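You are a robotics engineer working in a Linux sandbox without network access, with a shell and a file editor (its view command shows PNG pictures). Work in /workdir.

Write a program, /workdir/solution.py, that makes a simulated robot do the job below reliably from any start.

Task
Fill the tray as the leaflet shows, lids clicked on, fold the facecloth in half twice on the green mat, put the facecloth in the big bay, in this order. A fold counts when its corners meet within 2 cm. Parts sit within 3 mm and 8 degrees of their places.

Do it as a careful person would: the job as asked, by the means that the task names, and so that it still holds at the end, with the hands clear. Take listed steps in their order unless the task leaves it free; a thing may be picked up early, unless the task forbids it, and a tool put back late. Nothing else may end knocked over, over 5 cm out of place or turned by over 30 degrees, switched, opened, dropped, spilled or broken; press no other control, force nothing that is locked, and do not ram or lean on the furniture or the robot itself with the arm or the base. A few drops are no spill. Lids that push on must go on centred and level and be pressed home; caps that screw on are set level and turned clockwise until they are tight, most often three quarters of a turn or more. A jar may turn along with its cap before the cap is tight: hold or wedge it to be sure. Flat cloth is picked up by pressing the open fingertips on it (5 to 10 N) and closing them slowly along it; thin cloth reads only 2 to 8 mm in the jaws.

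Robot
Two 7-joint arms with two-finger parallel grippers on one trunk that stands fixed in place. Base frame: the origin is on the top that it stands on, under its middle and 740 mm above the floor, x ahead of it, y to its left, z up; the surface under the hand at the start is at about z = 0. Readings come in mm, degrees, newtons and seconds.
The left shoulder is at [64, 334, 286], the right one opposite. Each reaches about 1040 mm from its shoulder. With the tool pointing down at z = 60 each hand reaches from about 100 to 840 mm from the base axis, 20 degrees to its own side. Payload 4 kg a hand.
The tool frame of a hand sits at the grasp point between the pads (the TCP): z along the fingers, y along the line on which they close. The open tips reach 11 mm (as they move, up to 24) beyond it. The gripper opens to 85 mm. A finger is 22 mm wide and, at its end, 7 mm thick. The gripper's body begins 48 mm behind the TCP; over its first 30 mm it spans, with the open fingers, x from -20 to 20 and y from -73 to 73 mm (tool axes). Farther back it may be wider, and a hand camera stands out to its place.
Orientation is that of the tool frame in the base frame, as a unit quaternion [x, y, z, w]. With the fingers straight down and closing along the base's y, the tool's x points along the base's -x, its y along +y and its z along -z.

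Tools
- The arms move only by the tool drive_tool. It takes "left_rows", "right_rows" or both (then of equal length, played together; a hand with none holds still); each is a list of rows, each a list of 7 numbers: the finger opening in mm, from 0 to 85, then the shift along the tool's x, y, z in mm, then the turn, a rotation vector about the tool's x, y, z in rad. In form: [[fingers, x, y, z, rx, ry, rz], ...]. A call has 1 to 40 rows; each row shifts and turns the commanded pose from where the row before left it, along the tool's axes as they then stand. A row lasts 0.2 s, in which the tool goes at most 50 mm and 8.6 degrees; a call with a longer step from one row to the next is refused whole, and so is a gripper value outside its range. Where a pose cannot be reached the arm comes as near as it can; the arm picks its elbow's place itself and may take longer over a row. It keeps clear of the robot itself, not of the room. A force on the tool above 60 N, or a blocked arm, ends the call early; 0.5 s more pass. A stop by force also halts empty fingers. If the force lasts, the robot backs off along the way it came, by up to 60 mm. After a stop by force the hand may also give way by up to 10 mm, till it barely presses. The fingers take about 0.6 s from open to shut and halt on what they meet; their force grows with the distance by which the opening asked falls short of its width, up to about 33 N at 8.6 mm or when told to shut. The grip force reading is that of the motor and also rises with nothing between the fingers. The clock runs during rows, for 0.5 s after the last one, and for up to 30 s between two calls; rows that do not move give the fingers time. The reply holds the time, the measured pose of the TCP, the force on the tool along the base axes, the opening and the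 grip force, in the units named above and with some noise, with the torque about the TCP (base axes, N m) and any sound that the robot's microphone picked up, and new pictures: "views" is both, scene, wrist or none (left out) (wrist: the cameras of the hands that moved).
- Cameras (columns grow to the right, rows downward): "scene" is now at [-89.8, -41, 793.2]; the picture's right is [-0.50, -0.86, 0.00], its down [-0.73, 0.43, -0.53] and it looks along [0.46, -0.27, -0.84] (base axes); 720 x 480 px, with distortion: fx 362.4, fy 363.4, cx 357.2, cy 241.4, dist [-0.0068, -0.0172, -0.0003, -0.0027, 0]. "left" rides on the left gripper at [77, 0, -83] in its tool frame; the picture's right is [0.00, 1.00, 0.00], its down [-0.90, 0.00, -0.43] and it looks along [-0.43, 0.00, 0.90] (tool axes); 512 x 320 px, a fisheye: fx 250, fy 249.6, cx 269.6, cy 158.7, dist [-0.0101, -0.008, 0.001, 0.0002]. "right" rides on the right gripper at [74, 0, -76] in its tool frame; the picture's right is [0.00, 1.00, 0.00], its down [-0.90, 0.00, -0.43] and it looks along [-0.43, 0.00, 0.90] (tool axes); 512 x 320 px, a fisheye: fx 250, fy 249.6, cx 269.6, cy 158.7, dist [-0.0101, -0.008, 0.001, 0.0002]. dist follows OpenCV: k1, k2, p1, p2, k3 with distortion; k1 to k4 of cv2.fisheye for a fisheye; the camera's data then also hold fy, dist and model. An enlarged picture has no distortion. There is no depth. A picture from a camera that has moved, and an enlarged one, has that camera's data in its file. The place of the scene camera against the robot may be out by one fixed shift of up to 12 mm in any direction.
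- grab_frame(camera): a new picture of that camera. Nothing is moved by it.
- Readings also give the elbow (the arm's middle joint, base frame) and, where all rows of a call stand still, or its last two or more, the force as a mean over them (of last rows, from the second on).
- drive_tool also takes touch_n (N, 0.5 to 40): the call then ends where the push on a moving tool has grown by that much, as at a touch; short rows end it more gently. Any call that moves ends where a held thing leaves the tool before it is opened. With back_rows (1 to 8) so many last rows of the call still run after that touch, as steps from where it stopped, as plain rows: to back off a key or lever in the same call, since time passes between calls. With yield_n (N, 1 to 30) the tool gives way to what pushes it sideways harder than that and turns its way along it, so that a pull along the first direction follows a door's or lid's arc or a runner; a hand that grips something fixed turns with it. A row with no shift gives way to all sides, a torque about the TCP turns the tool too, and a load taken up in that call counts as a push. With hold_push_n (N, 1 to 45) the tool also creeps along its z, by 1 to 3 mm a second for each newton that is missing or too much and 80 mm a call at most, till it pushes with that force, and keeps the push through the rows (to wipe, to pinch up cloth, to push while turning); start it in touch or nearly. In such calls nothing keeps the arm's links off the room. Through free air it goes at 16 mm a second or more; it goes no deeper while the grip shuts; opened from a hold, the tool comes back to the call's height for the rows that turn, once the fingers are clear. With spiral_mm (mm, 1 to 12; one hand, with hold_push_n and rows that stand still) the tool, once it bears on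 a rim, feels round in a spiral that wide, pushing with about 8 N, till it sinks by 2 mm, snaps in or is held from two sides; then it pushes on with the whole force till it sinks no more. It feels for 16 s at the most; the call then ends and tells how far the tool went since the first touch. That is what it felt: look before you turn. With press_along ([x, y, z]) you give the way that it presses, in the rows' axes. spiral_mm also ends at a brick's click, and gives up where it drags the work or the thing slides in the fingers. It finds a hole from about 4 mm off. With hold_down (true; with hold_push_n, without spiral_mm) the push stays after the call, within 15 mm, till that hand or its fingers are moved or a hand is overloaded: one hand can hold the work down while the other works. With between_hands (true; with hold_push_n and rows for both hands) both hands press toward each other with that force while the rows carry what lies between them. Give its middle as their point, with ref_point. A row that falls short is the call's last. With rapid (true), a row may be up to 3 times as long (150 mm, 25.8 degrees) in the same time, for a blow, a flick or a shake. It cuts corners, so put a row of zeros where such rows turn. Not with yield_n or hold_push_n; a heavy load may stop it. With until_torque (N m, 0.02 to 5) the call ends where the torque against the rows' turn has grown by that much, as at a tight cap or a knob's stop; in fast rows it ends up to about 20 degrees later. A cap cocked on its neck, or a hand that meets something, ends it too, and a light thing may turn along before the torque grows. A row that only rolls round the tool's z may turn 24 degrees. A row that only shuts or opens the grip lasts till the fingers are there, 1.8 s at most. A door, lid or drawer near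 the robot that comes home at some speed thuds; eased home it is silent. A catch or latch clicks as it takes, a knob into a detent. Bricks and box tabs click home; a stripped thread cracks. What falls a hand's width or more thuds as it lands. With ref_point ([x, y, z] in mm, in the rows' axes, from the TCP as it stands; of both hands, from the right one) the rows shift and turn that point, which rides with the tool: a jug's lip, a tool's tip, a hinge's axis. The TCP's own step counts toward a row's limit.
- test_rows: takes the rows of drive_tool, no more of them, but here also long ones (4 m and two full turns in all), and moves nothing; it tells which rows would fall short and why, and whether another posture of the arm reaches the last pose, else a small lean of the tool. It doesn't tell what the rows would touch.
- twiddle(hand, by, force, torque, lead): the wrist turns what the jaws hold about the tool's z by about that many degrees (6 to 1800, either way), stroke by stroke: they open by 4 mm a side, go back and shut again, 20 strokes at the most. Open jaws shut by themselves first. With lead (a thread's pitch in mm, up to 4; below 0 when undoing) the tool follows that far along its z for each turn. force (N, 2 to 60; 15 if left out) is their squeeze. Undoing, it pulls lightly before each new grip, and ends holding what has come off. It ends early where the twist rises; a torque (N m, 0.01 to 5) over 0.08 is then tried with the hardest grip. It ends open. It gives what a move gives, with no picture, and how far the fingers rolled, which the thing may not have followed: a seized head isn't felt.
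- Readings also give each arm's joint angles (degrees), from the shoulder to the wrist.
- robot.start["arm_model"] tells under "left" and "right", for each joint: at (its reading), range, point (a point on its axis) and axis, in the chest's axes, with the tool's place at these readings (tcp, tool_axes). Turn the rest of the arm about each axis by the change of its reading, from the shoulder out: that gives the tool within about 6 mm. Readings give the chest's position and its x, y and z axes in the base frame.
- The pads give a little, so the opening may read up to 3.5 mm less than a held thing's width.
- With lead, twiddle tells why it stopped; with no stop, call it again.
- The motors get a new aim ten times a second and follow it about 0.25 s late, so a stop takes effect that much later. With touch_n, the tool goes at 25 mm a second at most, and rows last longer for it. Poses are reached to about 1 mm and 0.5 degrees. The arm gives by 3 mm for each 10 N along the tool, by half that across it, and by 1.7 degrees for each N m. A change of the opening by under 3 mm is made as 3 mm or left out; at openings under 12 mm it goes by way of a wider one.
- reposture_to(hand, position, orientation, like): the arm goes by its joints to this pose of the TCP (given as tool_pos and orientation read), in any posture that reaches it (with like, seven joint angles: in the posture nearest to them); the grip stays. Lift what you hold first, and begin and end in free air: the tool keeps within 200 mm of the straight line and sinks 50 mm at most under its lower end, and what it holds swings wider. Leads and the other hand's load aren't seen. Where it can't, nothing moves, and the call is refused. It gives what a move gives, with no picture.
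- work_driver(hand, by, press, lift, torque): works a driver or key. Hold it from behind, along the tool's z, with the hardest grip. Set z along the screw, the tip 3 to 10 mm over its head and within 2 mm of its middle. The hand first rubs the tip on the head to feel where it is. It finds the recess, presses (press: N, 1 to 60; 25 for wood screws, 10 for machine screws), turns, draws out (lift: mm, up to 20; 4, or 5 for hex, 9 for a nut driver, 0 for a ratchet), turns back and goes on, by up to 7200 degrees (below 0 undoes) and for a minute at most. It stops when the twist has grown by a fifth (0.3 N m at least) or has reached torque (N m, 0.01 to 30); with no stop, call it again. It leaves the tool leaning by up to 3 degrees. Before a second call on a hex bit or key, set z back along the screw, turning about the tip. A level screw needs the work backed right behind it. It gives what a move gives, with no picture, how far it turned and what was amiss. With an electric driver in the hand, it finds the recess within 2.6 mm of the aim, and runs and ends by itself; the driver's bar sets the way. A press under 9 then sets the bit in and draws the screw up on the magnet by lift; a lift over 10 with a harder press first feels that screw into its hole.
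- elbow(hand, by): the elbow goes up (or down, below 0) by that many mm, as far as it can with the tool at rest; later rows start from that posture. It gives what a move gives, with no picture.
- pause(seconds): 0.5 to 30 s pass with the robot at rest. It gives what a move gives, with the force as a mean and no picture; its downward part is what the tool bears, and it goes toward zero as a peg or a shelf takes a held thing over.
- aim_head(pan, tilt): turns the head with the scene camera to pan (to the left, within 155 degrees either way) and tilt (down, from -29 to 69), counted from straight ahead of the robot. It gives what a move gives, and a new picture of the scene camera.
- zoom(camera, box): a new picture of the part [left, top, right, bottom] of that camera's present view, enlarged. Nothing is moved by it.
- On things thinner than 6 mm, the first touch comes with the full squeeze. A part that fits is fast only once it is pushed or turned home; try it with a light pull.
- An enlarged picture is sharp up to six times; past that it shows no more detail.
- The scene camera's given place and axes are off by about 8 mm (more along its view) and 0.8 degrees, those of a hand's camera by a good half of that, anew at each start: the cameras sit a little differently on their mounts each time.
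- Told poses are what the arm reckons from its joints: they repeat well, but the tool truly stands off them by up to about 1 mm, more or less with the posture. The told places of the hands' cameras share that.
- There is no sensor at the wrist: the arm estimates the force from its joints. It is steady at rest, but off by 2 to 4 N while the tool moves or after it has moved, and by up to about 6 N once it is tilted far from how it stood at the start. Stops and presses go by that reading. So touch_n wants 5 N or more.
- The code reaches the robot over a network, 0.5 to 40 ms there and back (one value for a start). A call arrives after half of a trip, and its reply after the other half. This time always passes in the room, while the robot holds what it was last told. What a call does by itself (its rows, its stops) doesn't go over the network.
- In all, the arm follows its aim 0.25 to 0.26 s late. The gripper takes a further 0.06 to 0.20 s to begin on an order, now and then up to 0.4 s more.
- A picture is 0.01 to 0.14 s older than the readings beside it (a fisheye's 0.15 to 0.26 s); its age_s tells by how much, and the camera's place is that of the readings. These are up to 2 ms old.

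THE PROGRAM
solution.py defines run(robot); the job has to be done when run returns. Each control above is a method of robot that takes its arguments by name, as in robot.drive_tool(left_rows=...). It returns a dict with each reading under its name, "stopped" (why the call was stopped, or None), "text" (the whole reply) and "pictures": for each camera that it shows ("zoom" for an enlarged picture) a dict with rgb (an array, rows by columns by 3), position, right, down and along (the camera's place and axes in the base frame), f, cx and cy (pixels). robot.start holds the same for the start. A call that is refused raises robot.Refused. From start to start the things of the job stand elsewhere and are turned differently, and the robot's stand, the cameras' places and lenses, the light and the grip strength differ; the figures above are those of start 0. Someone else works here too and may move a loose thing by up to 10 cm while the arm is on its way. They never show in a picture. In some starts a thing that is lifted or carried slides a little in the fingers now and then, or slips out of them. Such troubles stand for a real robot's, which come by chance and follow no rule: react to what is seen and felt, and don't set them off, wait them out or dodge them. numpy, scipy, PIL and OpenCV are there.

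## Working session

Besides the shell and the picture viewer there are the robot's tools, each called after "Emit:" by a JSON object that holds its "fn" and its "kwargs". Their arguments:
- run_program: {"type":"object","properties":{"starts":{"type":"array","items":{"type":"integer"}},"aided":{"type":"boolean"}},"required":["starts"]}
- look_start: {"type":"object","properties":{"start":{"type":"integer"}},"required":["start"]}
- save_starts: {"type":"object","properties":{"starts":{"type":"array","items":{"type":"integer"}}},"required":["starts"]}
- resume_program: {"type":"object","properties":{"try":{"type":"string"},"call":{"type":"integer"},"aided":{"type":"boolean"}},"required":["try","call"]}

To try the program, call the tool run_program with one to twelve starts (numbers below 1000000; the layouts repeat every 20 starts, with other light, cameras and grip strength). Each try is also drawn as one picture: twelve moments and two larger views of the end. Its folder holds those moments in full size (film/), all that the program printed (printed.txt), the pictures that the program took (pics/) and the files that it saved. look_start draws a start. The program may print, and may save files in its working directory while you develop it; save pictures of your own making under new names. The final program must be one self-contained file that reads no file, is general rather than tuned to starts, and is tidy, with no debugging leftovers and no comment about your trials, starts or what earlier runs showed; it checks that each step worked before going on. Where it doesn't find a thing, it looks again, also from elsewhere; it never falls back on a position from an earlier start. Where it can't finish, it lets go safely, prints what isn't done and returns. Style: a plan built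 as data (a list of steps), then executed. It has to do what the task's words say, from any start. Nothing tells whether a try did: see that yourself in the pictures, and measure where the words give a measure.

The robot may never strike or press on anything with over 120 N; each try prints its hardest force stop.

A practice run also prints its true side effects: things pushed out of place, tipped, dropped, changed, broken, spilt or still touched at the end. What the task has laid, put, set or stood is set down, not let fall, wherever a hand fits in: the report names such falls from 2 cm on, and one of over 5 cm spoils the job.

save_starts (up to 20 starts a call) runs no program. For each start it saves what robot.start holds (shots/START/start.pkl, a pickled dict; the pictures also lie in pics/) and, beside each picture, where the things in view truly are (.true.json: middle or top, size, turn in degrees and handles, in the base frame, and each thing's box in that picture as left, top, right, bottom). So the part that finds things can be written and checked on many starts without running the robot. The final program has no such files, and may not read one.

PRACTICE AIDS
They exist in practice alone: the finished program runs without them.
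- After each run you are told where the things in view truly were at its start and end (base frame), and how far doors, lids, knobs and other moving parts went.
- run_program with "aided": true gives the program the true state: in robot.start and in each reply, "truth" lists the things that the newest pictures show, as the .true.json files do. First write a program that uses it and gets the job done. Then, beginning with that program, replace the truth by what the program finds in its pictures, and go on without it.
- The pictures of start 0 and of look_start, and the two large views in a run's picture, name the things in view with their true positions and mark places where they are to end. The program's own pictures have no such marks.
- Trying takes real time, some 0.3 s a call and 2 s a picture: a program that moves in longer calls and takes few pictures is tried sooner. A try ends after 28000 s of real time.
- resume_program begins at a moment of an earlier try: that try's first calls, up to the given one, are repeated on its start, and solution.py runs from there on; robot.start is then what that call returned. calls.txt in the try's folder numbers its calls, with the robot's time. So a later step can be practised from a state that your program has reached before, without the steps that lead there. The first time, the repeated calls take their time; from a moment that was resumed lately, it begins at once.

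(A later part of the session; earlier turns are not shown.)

```bash
cd /workdir; cat src/g_cloth.py | head -520
```

```text
# ---------------------------------------------------------------- seeing the cloth

PINK = (0.26, -0.04)
CLOTH_SIDE = 300.0
CORNERS_MEET = 17.0


def largest_outline(mask):
    outlines = cv2.findContours(mask, cv2.RETR_EXTERNAL, cv2.CHAIN_APPROX_NONE)[0]
    return max(outlines, key=cv2.contourArea, default=np.zeros((1, 1, 2), np.int32))[:, 0]


def box_round(points):
    """The smallest rectangle round these points: its pose, turned by 45 degrees at most, and its size."""
    (x, y), size, angle = cv2.minAreaRect(np.float32(points[:, :2]))
    return standing(x, y, 0, wrap(angle, 90)), np.array(size if abs(wrap(angle, 180)) < 45 else size[::-1])


@dataclass
class Tip:
    """A point that sticks out of the outline, the way inward, its likeness to a corner and its place on the outline."""
    at: np.ndarray
    inward: np.ndarray
    squareness: float
    mark: float


class Spread:
    """The cloth's outline as seen from above, in the mat's frame, on a map with a cell for each millimetre."""
    HALF = 450

    def __init__(self, bench, views, level=3.0):
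        cells = np.stack(np.meshgrid(*[np.arange(-self.HALF, self.HALF)] * 2), -1)
        ground = bench.poses[MAT] @ np.insert(cells.astype(float), 2, level, -1)
        on_mat = np.all(np.abs(cells) < MAT.shape.size[:2] / 2 - 6, -1)
        pink, pale, shown = np.zeros((3, *on_mat.shape))
        for view in views:
            clear = open_pixels(view).copy()
            for shape, pose in (*view.other_hand, *((t.shape, bench.poses[t]) for t in (MAST, ARM_FOOT, LEAFLET))):
                clear &= ~silhouette(view, shape, pose, 2)
            red, yellow, light = np.moveaxis(tint_map(view), 2, 0)
            layers = np.dstack([(red > PINK[0]) & (yellow < PINK[1] + 0.15 * red), (red > -0.1) & (light > -0.5), clear])
            seen = sample((layers & clear[..., None]).astype(np.float32), view.project(ground))
            pink, pale, shown = pink + seen[..., 0], pale + seen[..., 1], shown + seen[..., 2]
        pink = cv2.morphologyEx(np.uint8(pink > 0.55 * shown), cv2.MORPH_OPEN, disc(1))
        striped = (pale > 0.55 * shown) & on_mat & (cv2.dilate(pink, disc(14)) > 0)
        bridged = (cv2.morphologyEx(pink, cv2.MORPH_CLOSE, disc(16)) > 0) & ~on_mat
        mask = cv2.morphologyEx(np.uint8((pink > 0) | striped | bridged), cv2.MORPH_CLOSE, disc(3))
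        outline = largest_outline(mask)
        self.area = cv2.contourArea(outline)
        self.outline = np.insert(outline.astype(float) - self.HALF, 2, 0, -1)
        self.sure = cv2.erode(np.uint8(shown > 0.9), disc(5))[outline[:, 1], outline[:, 0]] > 0
        smooth = ndimage.gaussian_filter1d(self.outline, 3, axis=0, mode="wrap")
        self.marks = np.linalg.norm(smooth - np.roll(smooth, 1, 0), axis=1).cumsum()

    def run_from(self, index, way, first=8, last=45):
        """The straight line through a stretch of the outline: a point, its direction and the stretch's waviness."""
        points = self.outline[(index + way * np.arange(first, last)) % len(self.outline)]
        _, sizes, directions = np.linalg.svd(points - points.mean(0), full_matrices=False)
        return points.mean(0), directions[0] * np.sign(directions[0] @ (points[-1] - points[0])), sizes[1] / 6

    def tips(self):
        before, after = (unit(np.roll(self.outline, k, 0) - self.outline) for k in (22, -22))
        sharp = (1 + np.sum(before * after, 1)) * (np.cross(before, after)[:, 2] > 0) * self.sure
        sharp = ndimage.gaussian_filter1d(sharp, 2, mode="wrap")
        found = []
        for index in np.flatnonzero((sharp == ndimage.maximum_filter1d(sharp, 35, mode="wrap")) & (sharp > 0.15)):
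            (p, one, wavy), (q, two, other_wavy) = (self.run_from(index, way) for way in (-1, 1))
            angle, at = np.degrees(np.arccos(np.clip(one @ two, -1, 1))), self.outline[index]
            crossing = p + one * np.linalg.lstsq(np.column_stack([one, -two]), q - p, rcond=None)[0][0]
            flaws = [(angle - 88) / 20, max(wavy, other_wavy) / 2, norm(crossing - at) / 7]
            found.append(Tip(crossing if flaws[2] < 1 else at, unit(before[index] + after[index]),
                             float(np.exp(-0.5 * np.sum(np.square(flaws)))), self.marks[index]))
        return found

    def hem(self, side=1):
        """The two corners, left first, of a whole edge that lies bare on the far (1) or near (-1) side; or None."""
        best, pair = 0.2, None
        for first, second in itertools.permutations(self.tips, 2):
            span, length = second.at - first.at, (second.mark - first.mark) % self.marks[-1]
            square = min(first.inward @ toward(heading(span) - 45), second.inward @ toward(heading(span) - 135))
            if (abs(length - CLOTH_SIDE) < 40 and norm(span) > 0.85 * length and abs(heading(span * side)) < 55
                    and square > 0.82 and min(first.squareness, second.squareness) > best):
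                best, pair = min(first.squareness, second.squareness), (first, second)[::side]
        return pair

    def rough_hem(self):
        """The two far tips, left first, of a cloth that lies mostly open; or None."""
        if self.area < 0.6 * CLOTH_SIDE ** 2 or not self.tips:
            return None
        left, right = (self.trailing(way)[0] for way in (135, 45))
        return (left, right) if 210 < norm(right.at - left.at) < 320 and abs(heading(right.at - left.at)) < 55 else None

    def trailing(self, way):
        """The tips, first those that lie farthest this way."""
        return sorted(self.tips, key=lambda tip: -tip.at @ toward(way) - 25 * tip.squareness)

    def beside(self, tip, distance):
        """The two points of the outline at this distance from a tip, the near one first."""
        points = []
        for mark in np.array([tip.mark - distance, tip.mark + distance]) % self.marks[-1]:
            index = np.searchsorted(self.marks, mark)
            points.append(Tip(self.outline[index], toward(heading(self.run_from(index, 1, -20, 20)[1]) - 90), 0, mark))
        return sorted(points, key=lambda point: point.at[1])

    def tip_near(self, point):
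        return min(self.tips, key=lambda tip: norm(tip.at - point) - 40 * tip.squareness, default=None)

    def extent(self, corner, way, beside):
        """Where the cloth begins and ends along a way from a corner, a little to one side of that line."""
        along, aside = np.array([way, beside]) @ (self.outline - corner).T
        ends = [along[(np.abs(aside - np.percentile(aside, 10) - 28) < 10) & half] for half in (along < 75, along > 75)]
        return [float(np.median(end)) if len(end) else np.nan for end in ends]

    def box(self):
        return box_round(self.outline)


def find_mat(bench):
    """Finds the mat as the largest green patch that has a mat's measures."""
    hand, tray = bench.rig.left, bench.poses[TRAY]
    for point in ([-330, 70, 390], [-300, 20, 450], [-400, 120, 450], [-280, 160, 450]):
        view = bench.look_from(hand, tray @ point, tray.yaw + 90)
        outline = largest_outline(cv2.morphologyEx(np.uint8(paint_map(view, "mat") > 0.3), cv2.MORPH_CLOSE, disc(2)))
        pose, size = box_round(tray.inverse @ view.on_level(outline, 0))
        log('mat', size, terr(bench.rig, MAT, tray @ pose))
        if np.abs(size - MAT.shape.size[:2]).max() < 25:
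            bench.poses[MAT] = tray @ pose
            return
    raise StepFailed("the green mat was not found")


def watch_cloth(bench, hand, level=3.0):
    """Looks down on the mat."""
    mat = bench.poses[MAT]
    hand.fingers = 85.0
    point = [-20 if hand is bench.rig.left else 80, 75, 390]
    spread = Spread(bench, [bench.look_from(hand, mat @ point, mat.yaw + 90)], level)
    log('  see', show_spread(bench, spread))
    return spread


def edge_inset(bench, view, corner, way, beside):
    """How far from the outline's corner, along a way, the innermost layer's edge shows as a dark line."""
    depths, lengths, slopes = np.arange(-3, 85, 0.5), np.arange(-20.0, 20), np.linspace(-0.4, 0.4, 17)
    offsets = depths[:, None, None] + slopes[:, None] * lengths
    points = bench.poses[MAT] @ (corner + offsets[..., None] * way + (lengths[:, None] + 42) * beside)
    red = sample(np.log(view.rgb[..., 0].astype(np.float32) + 8), view.project(points))
    red = ndimage.gaussian_filter1d(red.reshape(len(depths), len(slopes), 2, -1).mean(-1), 1, axis=0)
    darkness = (np.minimum(red[:-12], red[12:]) - red[6:-6]).min(-1)
    best = darkness.max(1)
    lines = np.flatnonzero((best > 0.03) & (best == ndimage.maximum_filter1d(best, 13)))
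    log('   lines', [(int(depths[k + 6]), round(float(best[k]), 2)) for k in lines])
    return max((depths[k + 6] - 20 * slopes[darkness[k].argmax()] for k in lines), default=0.0)


@dataclass
class OpenCorner:
    """Where the lowest layer's corner lies under a fold, the ways from it to the fold's spine and along the hem, and
    how far it is from the spine; how far other layers stick out over it, and their scatter along those two ways."""
    at: np.ndarray
    to_spine: np.ndarray
    along_hem: np.ndarray
    depth: float = None
    overhang: float = 0.0
    scatter: tuple = (np.inf, np.inf)


def corner_gap(bench, hand, corner, level):
    """Measures how far the layers' corners lie apart. Once its depth is known, the corner is found from the spine."""
    mat, ways = bench.poses[MAT], np.array([corner.to_spine, corner.along_hem])
    hand.fingers = 85.0
    bench.travel(hand, hand.leaned(mat @ (corner.at - ways.sum(0) * 70 + [0, -80, 300]), mat.yaw + 90))
    view = hand.look(mat @ (corner.at + ways.sum(0) * 65), 125)
    spread = Spread(bench, [view], level)
    (hem, spine), (side, other_side) = spread.extent(corner.at, *ways), spread.extent(corner.at, *ways[::-1])
    outer = corner.at + [hem, side] @ ways
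    if not np.isfinite([*outer, spine]).all():
        return np.inf
    corner.depth = corner.depth or spine
    corner.overhang = spine - hem - corner.depth
    insets = [edge_inset(bench, view, at_height(outer, level + 3), *order) for order in (ways, ways[::-1])]
    widening = other_side - side - CLOTH_SIDE / 2 - 3 if len(bench.open_corners) == 1 else 0
    corner.at = outer + corner.to_spine * corner.overhang
    corner.scatter = max(abs(corner.overhang), insets[0]), max(insets[1], widening)
    log('  gap', hand.side, 'hem %.0f side %.0f length %.0f width %.0f depth %.0f over %.0f' % (hem, side, spine - hem, other_side - side, corner.depth, corner.overhang), np.array(insets), cloth_truth(bench))
    return norm(corner.scatter)


# ---------------------------------------------------------------- handling the cloth

PINCH, SMALL_PINCH = 48.0, 30.0
ONE_LAYER = 7.5
CORNER_MARGIN = 16.0
SHEAR = 7.0     # The first fold is laid this far aside, since the second one shifts the layers the other way.
PATIENCE = 3600.0
TO_TIPS = Pose((0, 0, 24))


def fingertips(bench, hand):
    return bench.poses[MAT].inverse @ (hand.pose @ TO_TIPS.at)


def facing_of(bench, hand):
    return wrap(split_axes(hand.pose.axes)[0] - bench.poses[MAT].yaw)


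def arm_room(bench, hand, pose):
    """Above 0 where the arm reaches the pose and the hand is well clear of the right arm's foot."""
    room = hand.slack(pose) - 6
    for shape in (hand.wrist, gripper_shape(40)):
        if room > 0:
            room = min(room, gap_between(shape, pose, ARM_FOOT.shape, bench.poses[ARM_FOOT], 31) - 30)
    return room


def holding_pose(bench, hand, point, facing):
    """The most upright pose with the fingertips at this point of the mat's frame."""
    mat = bench.poses[MAT]
    ways = hand.outward(mat @ point) + 180, bench.rig.right.outward(mat @ point)
    poses = [Pose(mat @ point, hand_axes(mat.yaw + facing, lean, way)) @ TO_TIPS.inverse
             for lean in range(0, 53, 4) for way in ways]
    room = functools.partial(arm_room, bench, hand)
    return next((pose for pose in poses if room(pose) > 0), None) or max(poses, key=room)


def pinching_pose(bench, hand, point, way, opening, slant=0):
    """The handiest pose with one fingertip at a point of the mat's frame and the other this way from it; or None."""
    mat = bench.poses[MAT]
    options = []
    for flip, lean in itertools.product((-90, 90), range(-32, 33, 4)):
        facing = mat.yaw + way + flip
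        axes = turn(toward(mat.yaw + way - 90) * np.radians(slant)) @ hand_axes(facing, lean, facing)
        pose = Pose(mat @ (point + toward(way) * opening / 2), axes) @ TO_TIPS.inverse
        if abs(wrap(way + flip - 10)) < 115:
            options.append((abs(lean) + 0.1 * abs(wrap(way + flip - 20)), pose))
    for _, pose in sorted(options, key=lambda option: option[0]):
        ends = [pose, pose.raised(60), pose.shifted(toward(mat.yaw + way) * opening / 2)]
        if all(arm_room(bench, hand, end) > 0 and hand.gap_to_other(end) > 22 for end in ends) and all(
                bench.hand_gap(hand, pose.raised(12), width, [MAT], 6) > 5 for width in (opening, opening / 2, 0)):
            return pose
    return None


def pinch(bench, hand, point, ways, opening=PINCH, slant=0):
    """Presses the open fingertips on the cloth and draws the one at `point` to the other; None if out of reach."""
    for way in ways:
        pose = pinching_pose(bench, hand, point, way, opening, slant)
        if pose:
            break
    else:
        return None
    hand.fingers = opening
    hand.move(*plan_route(bench, hand, pose.raised(60), None), pose.raised(16))
    if norm(hand.pose.at - pose.raised(16).at) > 8:
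        back_away(bench, hand)
        return None
    hand.move(pose.raised(-6), speed=SLOW, touch_n=6)
    log('  touch', fingertips(bench, hand)[2], hand.force[2])
    rows = round(opening / 4)
    step = toward(bench.poses[MAT].yaw + way) @ pose.axes * (opening - 4) / 2 / rows
    closing = [[width, *step, 0, 0, 0] for width in np.linspace(opening, 0, rows + 1)[1:]]
    hand.fingers = 0.0
    bench.rig.drive({hand: [[opening] + [0] * 6] * 2 + closing + [[0] * 7] * 2},
                    hold_push_n=7, press_along=(-UP @ pose.axes).tolist())
    log('  pinch', hand.side, point[:2], 'way %.0f face %.0f lean %.0f' % (way, facing_of(bench, hand), 180 - pose.tilt), 'z %.1f' % fingertips(bench, hand)[2], 'w', hand.width, cloth_truth(bench))
    if not holds_cloth(hand):
        let_go(hand)
    return holds_cloth(hand)


def holds_cloth(hand):
    return hand.fingers == 0 and hand.width > 1.2


def let_go(*hands):
    """Opens the fingers only a little while they are low, so that they drag nothing."""
    rig = hands[0].rig
    rig.drive({hand: [[width] + [0] * 6 for width in (16, 24, 24)] for hand in hands})
    for height, opening in ((20, 24.0), (50, 60.0)):
        for hand in hands:
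            hand.fingers = opening
        rig.move({hand: [hand.pose.raised(height)] for hand in hands}, CARRYING)


def back_away(bench, hand):
    """Draws a hand that the robot has halted near the other arm away from it."""
    hand.shift(toward(hand.other.outward(hand.pose.at)) * 50 + UP * 40, speed=STEADY)


def park(bench, hand):
    point = (355, 0, 240) if hand is bench.rig.right else (-250, 275, 260)
    if norm(fingertips(bench, hand) - point) > 20:
        bench.travel(hand, holding_pose(bench, hand, point, 30), rest=0)
    hand.tuck_elbow()


def lead(bench, ways, facings, speed=STEADY, **options):
    """Leads the fingertips of hands that hold the cloth through points of the mat's frame."""
    paths = {hand: [holding_pose(bench, hand, *stop) for stop in zip(way, np.broadcast_to(facing, len(way)))]
             for (hand, way), facing in zip(ways.items(), facings)}
    bench.rig.move(paths, speed, **options)
    log('  led', *[(h.width, int(norm(h.pose.at - paths[h][-1].at))) for h in ways], cloth_truth(bench))
    halted = "touch_n" not in options and any(norm(hand.pose.at - paths[hand][-1].at) > 45 for hand in ways)
    if halted or not all(holds_cloth(hand) for hand in ways):
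        raise Slipped


def side_by_side(rig, span, way, frame=standing(20, 0)):
    """The points for both hands to follow a way of (y, z) points across the mat, this far apart."""
    return {hand: frame @ [(side * span / 2, y, z) for y, z in way] for hand, side in ((rig.left, -1), (rig.right, 1))}


def hand_line(bench):
    return fingertips(bench, bench.rig.right) - fingertips(bench, bench.rig.left)


def far_limit(bench):
    """How far across the mat the cloth may lie without touching the leaflet."""
    foot = bench.poses[MAT].inverse @ bench.poses[LEAFLET] @ LEAFLET.shape.cloud
    return float(foot[np.abs(foot[:, 0]) < 190, 1].min(initial=210)) - 5


def draw_out(bench, hand):
    """Lifts the cloth with one hand and lays it out so that its lowest corner trails; returns the way that it points."""
    if hand is bench.rig.left:
        facing, lift, way = 20, [(60, 90, 400), (225, 70, 425)], [(140, 85, 310), (-235, 215, 40)]
    else:
        facing, lift, way = -10, [(20, 100, 410), (-110, 150, 410)], [(110, 30, 235), (190, -10, 90)]
    lead(bench, {hand: [np.maximum(fingertips(bench, hand), [-200, 40, 180]), *lift]}, [facing], FAST)
    lead(bench, {hand: way}, [facing], 180)
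    return heading(np.subtract(*way))


def hang_between(bench, span, across, height, right_facing=0):
    """Lifts the cloth with both hands, swinging them round each other, till it hangs free at this place across the mat.
    The hands twist its corners as little as they can; returns how they face."""
    rig, line = bench.rig, hand_line(bench)
    hands, shares = (rig.left, rig.right), np.array([0.15, 0.45, 0.75, 1, 1])
    middle, gap = fingertips(bench, rig.left) + line / 2, rig.left.gap_to_other(rig.left.pose)
    middles = middle + ([20, across, 0] - middle) * shares[:, None] ** 2
    middles[:, 2] = 140, 240, 300, max(height, 300), height
    halves = np.array([toward(heading(line) * (1 - share)) * span / 2 for share in shares])
    ways, now = dict(zip(hands, (middles - halves, middles + halves))), [facing_of(bench, hand) for hand in hands]
    wished = np.array([wrap(now[0] - heading(line)), right_facing])

    def turns(ends):
        return [start + (end - start) * shares for start, end in zip(now, ends)]

    def is_clear(ends):
        poses = (map(functools.partial(holding_pose, bench, hand), ways[hand], facings)
                 for hand, facings in zip(hands, turns(ends)))
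        return all(rig.left.gap_to_other(*pair) > min(gap - 6, 18) for pair in zip(*poses))

    options = sorted(itertools.product(range(-90, 91, 30), range(-60, 61, 30)), key=lambda ends: norm(wrap(ends - wished)))
    facings = next(filter(is_clear, options), (90, 0))
    lead(bench, ways, turns(facings), 170)
    return facings


def lay_out(bench, height, right_facing):
    """Draws the cloth taut between both hands and lays it toward the robot, so that its lowest corners trail."""
    rig, far = bench.rig, far_limit(bench)
    facings = hang_between(bench, float(np.clip(norm(hand_line(bench)) - 4, 175, 320)), far, height, right_facing)
    lead(bench, side_by_side(rig, 335, [(far, height)]), facings, SLOW, touch_n=5)
    log('  lay', facings[0], norm(hand_line(bench)), facings, rig.left.force, rig.right.force)
    span = max(norm(hand_line(bench)) - 16, 175)
    lead(bench, side_by_side(rig, span, [(far - 15, height - 8), (0, height - 140), (-15, 85)]), facings, 180)


def pinch_tip(bench, hand, tips, opening=PINCH):
    """Pinches the first of these tips that the hand reaches; tells whether it then holds the cloth, or None."""
    for tip in tips:
        side = np.copysign(1, wrap(heading(fingertips(bench, hand.other) - tip.at) - heading(tip.inward)))
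        ways = heading(tip.inward) - side * np.array([42, -42, 20, -20, 0])
        caught = pinch(bench, hand, tip.at + tip.inward * 17, ways, opening)
        if caught is not None:
            return caught
    return None


def take_corner(bench, spread):
    """Gets one of the cloth's own corners into the right hand: one that lies bare, or else the one that trails when
    the left hand draws the cloth out."""
    left, right, way = bench.rig.left, bench.rig.right, 150
    bare = [tip for tip in spread.trailing(60) if tip.squareness > 0.75]
    if bare and spread.area > 0.3 * CLOTH_SIDE ** 2:
        park(bench, left)
        if pinch_tip(bench, right, bare):
            if right.width < ONE_LAYER:
                return
            let_go(right)
        spread = None
    for _ in range(7):
        park(bench, right)
        tips, spread = (spread or watch_cloth(bench, left)).trailing(way), None
        if not pinch_tip(bench, left, tips, SMALL_PINCH):
            way += 80
            continue
        way = draw_out(bench, left)
        caught = any(pinch_tip(bench, right, watch_cloth(bench, right).trailing(way)[:1]) for _ in range(2))
        let_go(left)
        park(bench, left)
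        if caught:
            return
    raise StepFailed("no corner of the facecloth could be caught")


def open_cloth(bench, spread):
    """The right hand keeps a corner. The left takes an edge, and then the corner that trails: a neighbour of the first."""
    left, right = bench.rig.left, bench.rig.right
    take_corner(bench, spread)
    way, by_edge = draw_out(bench, right), True
    for _ in range(4):
        spread = watch_cloth(bench, left)
        tips = spread.trailing(way)
        if by_edge and spread.area < 0.295 * CLOTH_SIDE ** 2:
            break
        if tips and by_edge:
            tips = [*spread.beside(tips[0], 100), *spread.beside(tips[0], 60)]
        caught = pinch_tip(bench, left, tips if by_edge else tips[:2])
        if caught is None:
            park(bench, left)
            way, by_edge = draw_out(bench, right), True
        elif caught:
            lay_out(bench, *((240, -60) if by_edge else (290, 60)))
            if not by_edge:
                break
            let_go(left)
            way, by_edge = 70, False
    let_go(*filter(holds_cloth, (left, right)))


def put_cloth_down(bench):
    """After a slip or a halt: lowers what the hands still hold toward the middle of the mat and lets it go."""
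    hands = [hand for hand in (bench.rig.left, bench.rig.right) if holds_cloth(hand)]
    for hand in {bench.rig.left, bench.rig.right}.difference(hands):
        hand.fingers = 60.0
        park(bench, hand)
    if hands:
        shift = [20, 60, 70] - np.mean([fingertips(bench, hand) for hand in hands], 0)
        with contextlib.suppress(Slipped):
            lead(bench, {hand: [fingertips(bench, hand) + shift] for hand in hands},
                 [facing_of(bench, hand) for hand in hands])
        let_go(*hands)


def take_hem(bench, corners, inset, opening, slant):
    """Pinches a hem at both corners; tells whether both hands hold it."""
    for hand, corner, other in zip((bench.rig.left, bench.rig.right), corners, corners[::-1]):
        side = np.copysign(1, wrap(heading(corner.inward) - heading(other.at - corner.at)))
        way = heading(corner.inward) + side * 45
        point = corner.at + toward(way) * inset + toward(way - side * 90) * CORNER_MARGIN
        if not pinch(bench, hand, point, [way, way - side * 20], opening, slant):
            if holds_cloth(hand.other):
                let_go(hand.other)
            return False
    return True


def lay_away(bench):
    """Lays a held hem down on the far side, so that the other one lies bare on the near side."""
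    rig, span, far = bench.rig, norm(hand_line(bench)) + 2, far_limit(bench) - 25
    facings = hang_between(bench, span, -10, 264)
    if span < 255:
        lead(bench, side_by_side(rig, 275, [(-10, 264)]), facings, SLOW, touch_n=5)
        span = max(span, norm(hand_line(bench)) - 10)
    lead(bench, side_by_side(rig, span, [(far, 257 - 0.7 * far), (far, 80)]), facings, 180)
    let_go(rig.left, rig.right)


def see_corner(bench, hand, expected, inward, level=5.0):
    """Looks past a hand that holds the cloth for a corner that lies on the mat; returns its place or None."""
    tip = Spread(bench, [hand.look(bench.poses[MAT] @ (expected + inward * 50), 120)], level).tip_near(expected)
    log('  corner', hand.side, tip and tip.at[:2], cloth_truth(bench))
    return tip.at if tip and norm(tip.at - expected) < 50 else None


def see_hem(bench, hem):
    """Both hands' cameras find the hem that lies about here; returns its frame or None."""
    ends = [see_corner(bench, hand, hem @ [side * CLOTH_SIDE / 2, 0, 0], toward(hem.yaw - 90 - side * 30))
            for hand, side in ((bench.rig.left, -1), (bench.rig.right, 1))]
    if any(end is None for end in ends) or abs(norm(ends[1] - ends[0]) - CLOTH_SIDE) > 12:
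        return None
    return standing(*np.mean(ends, 0), heading(ends[1] - ends[0]))


def fold_hem_over(bench):
    """Lays half of the cloth down and brings the held corners onto the other two; returns those, or None."""
    rig, hands = bench.rig, (bench.rig.left, bench.rig.right)
    span, far = CLOTH_SIDE - 2 * CORNER_MARGIN, min(far_limit(bench), 162)
    facings = hang_between(bench, span, far, 277)
    lead(bench, side_by_side(rig, span, [(-23, 130)]), facings, 180, rest=1)
    hem = max(hand.width for hand in hands) < ONE_LAYER and see_hem(bench, standing(20, far - 10))
    if not hem:
        lead(bench, side_by_side(rig, span, [(-23, 80)]), facings)
        let_go(*hands)
        return None
    for way in ([(-130, 102), (-85, 66), (-58, 34)], [(-43, 22)], [(-40, 18)]):
        lead(bench, side_by_side(rig, span, way, hem @ standing(-SHEAR, -7)), [hem.yaw] * 2, CARRYING, rest=1)
        hem = see_hem(bench, hem) or hem
    let_go(*hands)
    return [OpenCorner(hem @ [side * CLOTH_SIDE / 2, 0, 0], -hem.axes[:, 1], -side * hem.axes[:, 0]) for side in (-1, 1)]


def smooth_strip(bench, corners):
    """Lifts the once folded cloth by its spine and lays it down again, which takes out humps and flaps."""
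    rig = bench.rig
    spine = standing(*np.mean([c.at + c.to_spine * c.depth for c in corners], 0), heading(corners[0].along_hem))
    if all(pinch(bench, hand, spine @ [x, -6, 0], [spine.yaw + 90], 40, 8) for hand, x in ((rig.left, -118), (rig.right, 118))):
        span, end = norm(hand_line(bench)), standing(20, 20)
        facings = [facing_of(bench, hand) - spine.yaw for hand in (rig.left, rig.right)]
        for way, frame in (([(37, 50), (97, 115)], spine), ([(75, 85), (25, 14)], end)):
            lead(bench, side_by_side(rig, span, way, frame), facings, CARRYING)
        for corner, side in zip(corners, (-1, 1)):
            corner.at = end @ [side * CLOTH_SIDE / 2, corner.depth, 0]
            corner.to_spine, corner.along_hem = toward(-90), -side * toward(0)
```

```bash
cd /workdir; sed -n 520,660p src/g_cloth.py; cat src/h_plan.py
```

```text
            corner.to_spine, corner.along_hem = toward(-90), -side * toward(0)
    if holds_cloth(rig.left):
        let_go(*filter(holds_cloth, (rig.left, rig.right)))


def strip_is_neat(bench):
    """Whether the corners of the first fold meet, if need be after taking out a hump or a flap."""
    for may_smooth in (True, False):
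        gap = max(corner_gap(bench, *pair, 6) for pair in zip((bench.rig.left, bench.rig.right), bench.open_corners))
        log('GAP', 6, gap, true_gap(bench))
        if gap < CORNERS_MEET and all(corner.scatter[0] < 12 for corner in bench.open_corners):
            return True
        if not may_smooth or gap == np.inf:
            return False
        smooth_strip(bench, bench.open_corners)


def fetch_cloth(bench):
    """Takes a cloth that was folded or stowed amiss by its top layer, and draws it out over the mat."""
    right, mat = bench.rig.right, bench.poses[MAT]
    park(bench, bench.rig.left)
    for _ in range(3):
        right.fingers = 85.0
        middle = Spread(bench, [bench.look_from(right, mat @ [150, 70, 420], mat.yaw + 90)], 15).outline.mean(0)
        for point in middle + sorted(grid(30, 30), key=norm):
            point[2] = BIG_BAY.at[2] * bench.is_over_tray(mat @ point)
            caught = pinch(bench, right, point, [0, 90], SMALL_PINCH)
            if caught is not None:
                break
        if caught:
            draw_out(bench, right)
            let_go(right)
            return


def first_fold(bench):
    """Works the cloth open till a hem lies bare on the far side, then on the near side, and folds that one over."""
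    if bench.open_corners:
        fetch_cloth(bench)
    bare = rough = 0
    while bench.rig.readings["t"] < PATIENCE:
        park(bench, bench.rig.right)
        spread = watch_cloth(bench, bench.rig.left)
        bench.rig.left.tuck_elbow()
        hem = bare and spread.hem(bare)
        if not hem and rough < 2:
            hem, bare, rough = spread.rough_hem(), 1, rough + 1
        log('stage', rough, bare if hem else 0, save(bench, 'stage'), *[h.reading('joint angles').round() for h in (bench.rig.left, bench.rig.right)])
        try:
            if not hem or not take_hem(bench, hem, *((14, 44, 0) if bare > 0 else (-0.5, 46, 2))):
                open_cloth(bench, watch_cloth(bench, bench.rig.left) if hem else spread)
                bare, rough = 1, 0
            elif bare > 0:
                lay_away(bench)
                bare = -1
            else:
                bench.open_corners = fold_hem_over(bench)
                if bench.open_corners and strip_is_neat(bench):
                    return
                bare = 0 if bench.open_corners else 1
        except Slipped:
            put_cloth_down(bench)
            bare = 0
    raise StepFailed("the first fold did not come right")


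def take_spine(bench, corner):
    """Pinches the twice folded cloth at the middle of its spine; returns that place, with x pointing out of the cloth."""
    spine = standing(*(corner.at + corner.to_spine * corner.depth + corner.along_hem * 76)[:2], 0,
                     heading(corner.to_spine))
    park(bench, bench.rig.left)
    if not pinch(bench, bench.rig.right, spine @ [8, 0, 0], [spine.yaw + 180], 46, 12):
        raise Slipped
    return spine


def smooth_square(bench, corner, lift):
    """Lifts the twice folded cloth by its spine and draws it along: flaps fall open, and the upper layers fall back."""
    right, spine = bench.rig.right, take_spine(bench, corner)
    for way in ([(-35, 0, 30), (-25 - 0.4 * lift, 0, lift)], [(20, 0, 42), (45, 0, 14)]):
        lead(bench, {right: spine @ way}, [facing_of(bench, right)], CARRYING)
    let_go(right)
    park(bench, right)
    corner.at = corner.at + corner.to_spine * 68


def second_fold(bench):
    """The right hand takes the right end of the strip and lays it on the left one."""
    right, (start, end) = bench.rig.right, (corner.at for corner in bench.open_corners)
    hem = standing(*start, heading(end - start))
    length = norm(end - start)
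    park(bench, bench.rig.left)
    if not pinch(bench, right, hem @ [length + 2, -60, 0], [hem.yaw + 180], 52, 5):
        raise Slipped
    facing = facing_of(bench, right)
    for way in ([(length - 66, 50), (length - 110, 94), (150, 106), (96, 77)], [(53, 34)]):
        lead(bench, {right: hem @ [(x, -60, z) for x, z in way]}, [facing], CARRYING, rest=1)
        start = see_corner(bench, right, hem.at, toward(hem.yaw - 20), 11)
        hem = hem if start is None else standing(*start, hem.yaw)
    let_go(right)
    park(bench, right)
    corner = OpenCorner(hem @ [SHEAR, 0, 0], hem.axes[:, 0], -hem.axes[:, 1])
    bench.open_corners = [corner]
    for may_smooth in (True, True, False):
        gap = corner_gap(bench, bench.rig.left, corner, 12)
        log('GAP', 12, gap, true_gap(bench))
        if gap < CORNERS_MEET:
            return
        has_flap = corner.scatter[0] > 32
        if not may_smooth or gap == np.inf or not (has_flap or corner.overhang > 12):
            raise StepFailed("the corners of the second fold do not meet")
        smooth_square(bench, corner, 80 if has_flap else 36)


def stow_cloth(bench):
    """Draws the folded cloth by its spine over the tray's wall into the big bay."""
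    right, corner = bench.rig.right, bench.open_corners[0]
    spine, bay = take_spine(bench, corner), bench.poses[MAT].inverse @ bench.poses[TRAY] @ BIG_BAY
    way = [spine @ (-15, 0, 35), *(bay @ [(-150, 0, 45), (-60, 0, 45), (35, 0, 42), (52, 0, 16)])]
    lead(bench, {right: way}, [90 + bay.yaw], CARRYING)
    let_go(right)
    corner.at, corner.to_spine, corner.along_hem = bay @ (-74, 78, -8), bay.axes[:, 0], -bay.axes[:, 1]
    gap = corner_gap(bench, right, corner, 20)
    outline = bay.inverse @ Spread(bench, [right.look(bench.poses[MAT] @ bay.at, 170)], 28).outline
    log('STOWED', gap, true_gap(bench), outline.min(0), outline.max(0))
    if np.any(np.abs(outline[:, :2]) > BIG_BAY_SIZE / 2 + 8):
        raise StepFailed("the facecloth does not lie within the big bay")
    if gap > CORNERS_MEET:
        raise StepFailed("the facecloth's corners do not meet in the big bay")


# ---------------------------------------------------------------- the plan

@dataclass(frozen=True)
class Step:
    """If its action fails, the plan goes on from `back` steps before it, `retries` times at most."""
    name: str
    action: object
    back: int = 0
    retries: int = 1


def clear_hands(bench):
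    """Sets down what the hands still hold, and takes them away from the work."""
    hand = bench.rig.right
    if MAT in bench.poses:
        put_cloth_down(bench)
        for either in (hand, hand.other):
            park(bench, either)
        return
    if hand.width > hand.fingers + 1.5:
        hand.move(Pose(at_height(hand.pose.at, 25), hand.pose.axes), speed=SLOW, touch_n=6)
        hand.set_fingers(min(hand.width + 12, 85))
    hand.move(hand.drawn_in(Pose(at_height(hand.pose.at, 240), hand.pose.axes)), speed=STEADY)


PLAN = [
    Step("find the tray", find_tray),
    Step("find the leaflet", find_leaflet),
    Step("find the parts", find_parts),
    Step("set the left camera on the tray", post_watcher),
    *(Step(f"put the {seat.part.name} in its place", functools.partial(put_in_place, seat=seat)) for seat in SEATS),
    Step("check the filled tray", check_tray),
    Step("find the green mat", find_mat),
    Step("fold the facecloth in half", first_fold),
    Step("fold it in half again", second_fold, back=1, retries=4),
    Step("find the big bay", check_tray),
    Step("put the facecloth in the big bay", stow_cloth, back=3, retries=3),
    Step("check the packed tray", check_tray),
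]


def run(robot):
    bench = Bench(Rig(robot))
    failures, done = [0] * len(PLAN), 0
    while done < len(PLAN):
        step = PLAN[done]
        try:
            log('STEP', step.name, NCALL[0], bench.rig.readings['t'], time.time() - T0, save(bench, step.name), TAG.__setitem__(0, step.name))
            step.action(bench)
            done += 1
        except StepFailed as reason:
            print(f"Could not {step.name}: {reason}.")
            log('FAILED', reason)
            failures[done] += 1
            if failures[done] > step.retries:
                break
            done -= step.back
            with contextlib.suppress(StepFailed):
                clear_hands(bench)
    with contextlib.suppress(StepFailed):
        clear_hands(bench)
    print("Not done: " + "; ".join(step.name for step in PLAN[done:]) + "." if PLAN[done:] else "The job is done.")
    log('END', bench.rig.readings['t'], time.time() - T0)
```

```bash
cd /workdir; cat src/b_robot.py; cat dev/common.py; cat dev/e20.py; cat cl.py
```

```text
# ---------------------------------------------------------------- the robot

UPPER_ARM, FOREARM, WRIST_TO_TCP = 421.0, 314.0, 309.5
ROW_TIME = 0.2
FAST, STEADY, CARRYING, SLOW = 230.0, 130.0, 90.0, 50.0


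def tip_reach(opening):
    """How far the fingertips stand beyond the TCP at this opening."""
    return float(np.interp(opening, [0, 20, 40, 60, 70, 85], [24.0, 24.1, 22.5, 19.0, 16.4, 11.0]))


class Hand:
    def __init__(self, rig, side):
        self.rig, self.side = rig, side
        start = rig.robot.start
        points = np.array(start["arm_model"][side]["point"]) + start["chest position"]
        self.shoulder = at_height(points[0], points[1][2])
        self.lens = start["pictures"][side]
        self.camera = self.pose.inverse @ Pose(self.lens["position"], camera_axes(self.lens))
        self.wrist = wrist_shape(self.camera.at)
        self.mount = np.zeros(6)
        self.table_tint = usual_tint(self.lens["rgb"])
        self.fingers = 85.0

    @property
    def other(self):
        return self.rig.left if self is self.rig.right else self.rig.right

    def reading(self, name):
        return np.array(self.rig.readings[f"{self.side}_{name}"], float)

    @property
    def pose(self):
        return Pose(self.reading("tool_pos"), Rotation.from_quat(self.reading("orientation")).as_matrix())

    @property
    def width(self):
        return float(self.reading("width"))

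    @property
    def force(self):
        return self.reading("ft_force")

    def outward(self, point):
        return heading(np.asarray(point) - self.shoulder)

    def wrist_angles(self, pose):
        """The forearm's twist, the wrist's bend and the hand's roll at this pose, with the elbow up."""
        span = pose @ [0, 0, -WRIST_TO_TCP] - self.shoulder
        length, out = norm(span), toward(heading(span))
        cosine = (length ** 2 + FOREARM ** 2 - UPPER_ARM ** 2) / (2 * length * FOREARM)
        dip = np.arccos(np.clip(cosine, -1, 1)) - np.arcsin(span[2] / length)
        forearm = [-UP * np.cos(dip) - out * np.sin(dip), [-out[1], out[0], 0], out * np.cos(dip) - UP * np.sin(dip)]
        (_, _, xz), (_, _, yz), (zx, zy, zz) = np.array(forearm) @ pose.axes
        return np.degrees([np.arctan2(yz, xz), np.arccos(np.clip(zz, -1, 1)), np.arctan2(zy, zx)])

    def roll(self, pose):
        """How far the camera is turned from facing away from the shoulder; the joint ends at 175."""
        return self.wrist_angles(pose)[2]

    def slack(self, pose):
        """The least room, in mm or degrees, that the joints have at this pose."""
        length = norm(pose @ [0, 0, -WRIST_TO_TCP] - self.shoulder)
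        twist, bend, roll = np.abs(self.wrist_angles(pose))
        return min(UPPER_ARM + FOREARM - 6 - length, length - 262, 110 - twist, 114 - bend, bend - 12, 155 - roll)

    def leaned(self, point, facing, room=8):
        """The most upright pose at this point that the arm reaches with some room."""
        poses = [Pose(point, hand_axes(facing, sign * lean, self.outward(point)))
                 for lean in range(0, 61, 3) for sign in (-1, 1)]
        return next((p for p in poses if self.slack(p) >= room), None) or max(poses, key=self.slack)

    def drawn_in(self, pose):
        """This pose, drawn toward the shoulder as far as the arm's length asks."""
        span = pose @ [0, 0, -WRIST_TO_TCP] - self.shoulder
        excess = norm(span[:2]) - np.sqrt(max((UPPER_ARM + FOREARM - 11) ** 2 - span[2] ** 2, 0))
        return pose.shifted(-toward(heading(span)) * max(excess, 0))

    def between(self, start, goal):
        """The straight way between two poses as a function of the share gone, and its turn in degrees."""
        (facing, lean), (goal_facing, goal_lean) = split_axes(start.axes), split_axes(goal.axes)
        rolled = self.roll(goal) - self.roll(start)
        swing = rolled + wrap(goal_facing - facing - rolled)

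        def pose_at(share):
            return Pose(start.at + (goal.at - start.at) * share,
                        turn(lean + (goal_lean - lean) * share) @ hand_axes(facing + swing * share))
        return pose_at, abs(swing) * 0.3 + np.hypot(swing * 0.7, np.degrees(norm(goal_lean - lean)))

    def move(self, *poses, speed=FAST, fingers=None, rest=0, **options):
        if fingers is not None:
            self.fingers = float(np.clip(fingers, 0, 85))
        return self.rig.move({self: poses}, speed, rest, **options)

    def shift(self, by, **options):
        return self.move(self.pose.shifted(by), **options)

    def settle_at(self, pose, within=0.35):
        """Goes to a pose nearby and takes out what is left of the error."""
        for _ in range(3):
            if norm(self.pose.at - pose.at) < within and self.pose.angle_to(pose) < 0.4:
                break
            self.move(pose, speed=SLOW, rest=1)

    def tuck_elbow(self):
        """Turns an elbow that has drifted back to its place, a little away from the other arm."""
        angles = self.reading("joint angles")
        drift = angles[2] - (40 if self is self.rig.left else -10)
        if abs(drift) > 28:
            like = angles - drift * np.array([0.75, 0, 1, 0, -0.3, 0, 0])
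            with contextlib.suppress(StepFailed):
                self.rig.call("reposture_to", hand=self.side, position=self.reading("tool_pos").tolist(),
                              orientation=self.reading("orientation").tolist(), like=like.tolist())
            log('  tuck', self.side, angles.round(), self.reading("joint angles").round())

    def set_fingers(self, opening, rows=1, rest=1, **options):
        steps = list(np.linspace(min(self.width, 85), opening, rows + 1)[1:]) + [opening] * rest
        self.fingers = float(opening)
        return self.rig.drive({self: [[w, 0, 0, 0, 0, 0, 0] for w in np.clip(steps, 0, 85)]}, **options)

    def stay(self, rows, **options):
        return self.rig.drive({self: [[self.fingers, 0, 0, 0, 0, 0, 0]] * rows}, **options)

    def press_down(self, force, rows, **options):
        return self.stay(rows, hold_push_n=force, press_along=(-UP @ self.pose.axes).tolist(), **options)

    def bodies(self):
        return [(gripper_shape(round(self.width)), self.pose), (self.wrist, self.pose)]

    def gap_to_other(self, pose, other_pose=None, limit=30.0):
        """The room between both hands at these poses."""
        for pair in itertools.product(*((gripper_shape(40), hand.wrist) for hand in (self, self.other))):
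            limit = gap_between(pair[0], pose, pair[1], other_pose or self.other.pose, limit)
        return limit

    def look(self, point=None, radius=None):
        """An enlarged picture around a point, or a wide one of all that lies before the fingers."""
        height, width = self.lens["rgb"].shape[:2]
        middle, half = np.array([self.lens["cx"], 140.0]), 140.0
        if point is not None:
            local = (self.pose @ self.camera).inverse @ point - self.mount[:3]
            off_axis = np.arctan2(norm(local[:2]), local[2])
            middle = unit(local[:2]) * off_axis * self.lens["f"] + [self.lens["cx"], self.lens["cy"]]
            half = float(np.clip(self.lens["f"] * np.arctan2(radius, norm(local)), 36, 150))
        middle = np.clip(middle, half, [width - half, height - half])
        box = [int(round(v)) for v in (*(middle - half), *(middle + half))]
        return View(self.rig.call("zoom", camera=self.side, box=box)["pictures"]["zoom"], self)


class Rig:
    """The robot with its latest readings."""

    def __init__(self, robot):
        self.robot = robot
        self.readings = dict(robot.start)
        self.clicks = 0
        self.left, self.right = Hand(self, "left"), Hand(self, "right")

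    def call(self, name, **arguments):
        try:
            reply = getattr(self.robot, name)(**arguments)
        except self.robot.Refused as refusal:
            raise StepFailed(f"the robot refused {name}: {refusal}") from None
        self.readings.update(reply)
        self.clicks += any(sound in str(reply.get("heard")) for sound in ("click", "snap"))
        return reply

    def drive(self, rows, **options):
        """Plays rows for one hand or both; returns the reply of the last call made."""
        for first in range(0, len(next(iter(rows.values()))), 40):
            lists = {f"{hand.side}_rows": np.array(r[first:first + 40], float).tolist() for hand, r in rows.items()}
            reply = self.call("drive_tool", **lists, **options)
            if reply["stopped"]:
                break
        return reply

    def move(self, paths, speed=FAST, rest=0, **options):
        """Takes each hand through its poses, all in step, easing in and out."""
        last = {hand: hand.pose for hand in paths}
        rows = {hand: [] for hand in paths}
        legs = list(zip(*paths.values()))
        for number, goals in enumerate(legs):
            ways = {hand: hand.between(last[hand], goal) for hand, goal in zip(paths, goals)}
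            count = max(max(norm(way(1).at - way(0).at) / (speed * ROW_TIME), angle / np.clip(speed / 20, 3, 7.5))
                        for way, angle in ways.values())
            steps = [1.0] * max(1, int(np.ceil(count)))
            if speed > SLOW and count > 0.6:
                steps = [0.45] * (number == 0) + steps + [0.6, 0.25] * (number == len(legs) - 1)
            for share in np.cumsum(steps) / sum(steps):
                for hand, (way, _) in ways.items():
                    pose = way(share)
                    rows[hand].append([hand.fingers, *(last[hand].inverse @ pose.at),
                                       *turn_between(last[hand].axes, pose.axes)])
                    last[hand] = pose
        for hand in paths:
            rows[hand] += [[hand.fingers, 0, 0, 0, 0, 0, 0]] * rest
        return self.drive(rows, **options)

# ---- dev only
import re,pickle,time,traceback
np.set_printoptions(precision=1,suppress=True,linewidth=200)
def log(*a):
    with open('log.txt','a') as f: print(re.sub(r'(?<=\S) +',' ',' '.join(str(round(x,2) if isinstance(x,float) else x) for x in a)).replace('[ ','[').replace(' ]',']'),file=f)
def uv(u,v,z=0): return np.array([(u+v)*.70711,(v-u)*.70711,z])
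def touv(p): p=np.asarray(p,float); return np.stack([(p[...,0]-p[...,1])*.70711,(p[...,0]+p[...,1])*.70711,p[...,2]],-1)
NCALL=[0]; CAP=[1e9]; T0=time.time()
_call=Rig.call
def _dcall(self,name,**a):
    NCALL[0]+=1
    if time.time()-T0>CAP[0]: raise TimeoutError
    r=_call(self,name,**a)
    if r['stopped'] and 'as much as was asked' not in r['stopped']: log('  STOP',NCALL[0],r['stopped'])
    for k in r:
        if k not in ('stopped','text','t','truth','pictures','chest position','chest axes','head pan, tilt') and not k.startswith(('left_','right_')) and 'joints allow' not in k and 'so far' not in k and 'stopped in' not in k and 'as much as was asked' not in str(r[k]) and name not in ('test_rows','zoom','grab_frame'): log('  #',NCALL[0],k,':',r[k])
    return r
Rig.call=_dcall
_look=Hand.look
def _dlook(self,*a,**k):
    v=_look(self,*a,**k); v.n=NCALL[0]
    with open('views.pkl','ab') as f:
        pickle.dump(dict(n=v.n,side=self.side,f=v.f,middle=v.middle,told_eye=v.told_eye,told_axes=v.told_axes,mount=v.mount.copy(),table_tint=v.table_tint.copy(),tool=(v.tool.at,v.tool.axes),opening=v.opening,other=[(h.pose.at,h.pose.axes,h.width,h.camera.at) for h in (self.rig.left,self.rig.right) if h is not self][0],truth=self.rig.readings.get('truth'),args=a,tag=TAG[0]),f)
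    return v
Hand.look=_dlook
TAG=['']
def truth(rig,n):
    for t in rig.readings.get('truth') or []:
        if t['name']==n: return t
def tcloth(rig,tag=''):
    t=truth(rig,'facecloth')
    if t: log('  cloth',tag,NCALL[0],rig.readings['t'],touv(t['own_corners']).round().astype(int).tolist(),t['lies_open'],t['top_z'],'w',rig.left.width,rig.right.width)
    return t and np.array(t['own_corners'])
import os
START=int(os.getcwd().split('start')[-1].split('_')[0]) if 'start' in os.getcwd() else -1
def off(a,b): return 'd%s r%s'%(a.at-b.at,np.degrees(Rotation.from_matrix(a.axes@b.axes.T).as_rotvec()))
def terr(rig,thing,pose):
    t=truth(rig,thing.name)
    if not t: return 'TRUE ?'
    return 'TRUE%s yaw %.0f tilt %s/%.0f'%(pose@thing.shape.middle-(t.get('centre') or t['top']),wrap(pose.yaw-t['yaw'],thing.period or 1e-3),t.get('tilt'),pose.tilt)
def save(bench,tag):
    r=bench.rig
    with open('state.pkl','ab') as f: pickle.dump(dict(tag=tag,n=NCALL[0],carriers={a.name:b.name for a,b in bench.carriers.items()},t=r.readings['t'],poses={k.name:(p.at,p.axes) for k,p in bench.poses.items()},hands=[(h.mount,h.table_tint,h.fingers) for h in (r.left,r.right)]),f)
def cloth_truth(bench):
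    t=truth(bench.rig,'facecloth')
    if not t: return 'n%d'%NCALL[0]
    c=bench.poses[MAT].inverse@np.array(t['own_corners']); D=np.linalg.norm(c-np.roll(c,-1,0),axis=1)
    g=' '.join('%s%d:%.0f'%(h.side[0],np.argmin(d),d.min()) for h in (bench.rig.left,bench.rig.right) if h.fingers==0 for d in [np.linalg.norm(c-fingertips(bench,h),axis=1)])
    return 'n%d T%s D%s open %s top %s %s'%(NCALL[0],str(c.round().astype(int).tolist()).replace(' ',''),D.round().astype(int),t['lies_open'],t['top_z'],g)
def show_spread(bench,s):
    return 'area %.2f '%(s.area/9e4)+' '.join('(%.0f,%.0f|%.1f)'%(*t.at[:2],t.squareness) for t in s.tips)+' '+cloth_truth(bench)

def begin(robot):
    """A bench for a fresh or a resumed try."""
    import base64,zlib,types
    if robot.start['t']<0.5:
        first=dict(robot.start); first['pictures']={k:{a:b for a,b in p.items() if a!='rgb'} for k,p in first['pictures'].items()}
        pickle.dump(first,open('first.pkl','wb')); return Bench(Rig(robot))
    first,states=pickle.loads(zlib.decompress(base64.b64decode(SAVED)))[START]
    pickle.dump(first,open('first.pkl','wb'))
    for p in first['pictures'].values(): p['rgb']=np.random.randint(0,255,(320,512,3)).astype(np.uint8)
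    rig=Rig(types.SimpleNamespace(start=first)); rig.robot=robot; rig.readings.update(robot.start); bench=Bench(rig)
    states=[s for s in states if s['t']<=robot.start['t']+.01]; st=states[-1]
    with open('state.pkl','ab') as f:
        for s in states: pickle.dump(s,f)
    ALL={t.name:t for t in globals().values() if isinstance(t,Thing)}
    bench.poses.update({ALL[k]:Pose(*v) for k,v in st['poses'].items()}); bench.carriers={ALL[a]:ALL[b] for a,b in st.get('carriers',{}).items()}
    for h,(m,t,f) in zip((rig.left,rig.right),st['hands']): h.mount[:]=m; h.table_tint[:]=t; h.fingers=0.0 if h.width<10 else min(h.width,85.0)
    log('RESUMED',st['tag'],st['t'],robot.start['t'],os.getcwd())
    return bench
def true_scene(bench):
    bench.poses[MAT]=standing(173,-251,0,-45); bench.poses[TRAY]=standing(400,-484,0,-45)

def peek(bench,point,radius,name=''):
    """scene zoom round a point of the mat's frame"""
    rig=bench.rig; c=pickle.load(open('first.pkl','rb'))['pictures']['scene']
    L=(bench.poses[MAT]@point-c['position'])@camera_axes(c); m=L[:2]/L[2]*c['f']+[c['cx'],c['cy']]; h=max(c['f']*radius/L[2],20)
    m=np.clip(m,[1.5*h,h],[720-1.5*h,480-h])
    im=rig.call('zoom',camera='scene',box=[int(v) for v in (m[0]-1.5*h,m[1]-h,m[0]+1.5*h,m[1]+h)])['pictures']['zoom']['rgb']
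    with open('views.pkl','ab') as f: pickle.dump(dict(side='scene'),f)
    cv2.imwrite('p%03d%s.png'%(NCALL[0],name),np.asarray(im,np.uint8)[:,:,::-1])
def snap(bench,hand,point,radius,name=''):
    v=hand.look(bench.poses[MAT]@point,radius); cv2.imwrite('p%03d%s.png'%(NCALL[0],name),v.rgb[:,:,::-1]); return v
def true_gap(bench):
    t=truth(bench.rig,'facecloth')
    if not t: return 'n%d'%NCALL[0]
    c=np.array(t['own_corners'])[:,:2]; return 'true %s n%d'%(np.sort([norm(a-b) for a,b in itertools.combinations(c,2)]).round().astype(int),NCALL[0])

CAP[0]=2600
_run=run
PLAN[:]=[s for s in PLAN if 'in its place' not in s.name and 'parts' not in s.name]
SEATS.clear()
def run(robot):
    first=dict(robot.start); first['pictures']={k:{a:b for a,b in p.items() if a!='rgb'} for k,p in first['pictures'].items()}
    pickle.dump(first,open('first.pkl','wb'))
    try: _run(robot)
    except Exception: log(traceback.format_exc()[-500:])
"""very compact cloth log"""
import sys,re
for run in sys.argv[1:]:
    L=open(f'/workdir/runs/{run}/log.txt').read().split('\n'); out=[]
    i=max([k for k,l in enumerate(L) if l.startswith(('find_mat','RESUMED','mat '))]+[0])
    for l in L[i+1:]:
        l=l.strip(); n=re.search(r' n(\d+)',l); g=' '.join(re.findall(r'\b[lr]\d:\d+',l)); o=re.search(r'open 0?([\d.]+)',l)
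        if l.startswith('see'): out.append(f"\n see{n[1]} {o and o[1]}")
        elif l.startswith('pinch'): out.append('P%s w%s %s'%(l.split()[1][0].upper(),re.search(r' w ([\d.]+)',l)[1],''.join(re.findall(r'\b%s(\d:\d+)'%l.split()[1][0],l))))
        elif l.startswith('led'):
            w=re.findall(r'\(([\d.]+), (\d+)\)',l); out.append('>'+''.join('LOST' if float(a)<1.3 else 'short'+b if int(b)>6 else '' for a,b in w))
        elif l.startswith('lay '): out.append('lay'+l.split()[2].split('.')[0])
        elif l.startswith('STOP'): out.append('' if 'left the tool' in l else l[:60])
        elif l.startswith('#'): out.append('' if 'left the tool' in l or 'so far' in l or 'stopped in' in l else 'guard' if 'other arm' in l else re.sub('hand out of reach, approached as far as the arm can :','',l)[:90])
        elif l.startswith(('half','over','hung')): out.append(l.split()[0])
        elif l.startswith('stage'): out.append('S'+l.split()[2])
        elif l.startswith(('GAP','SMOOTH','hold','STOWED','first','second','stow','END')) or 'Error' in l or 'Failed' in l: out.append(l[:70].split(' None')[0])
    print('==',run,re.sub(r'\n see(\d+ \S+ [^\n]*)\n see',r'\n see\1 | see',' '.join(o for o in out if o)))
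```

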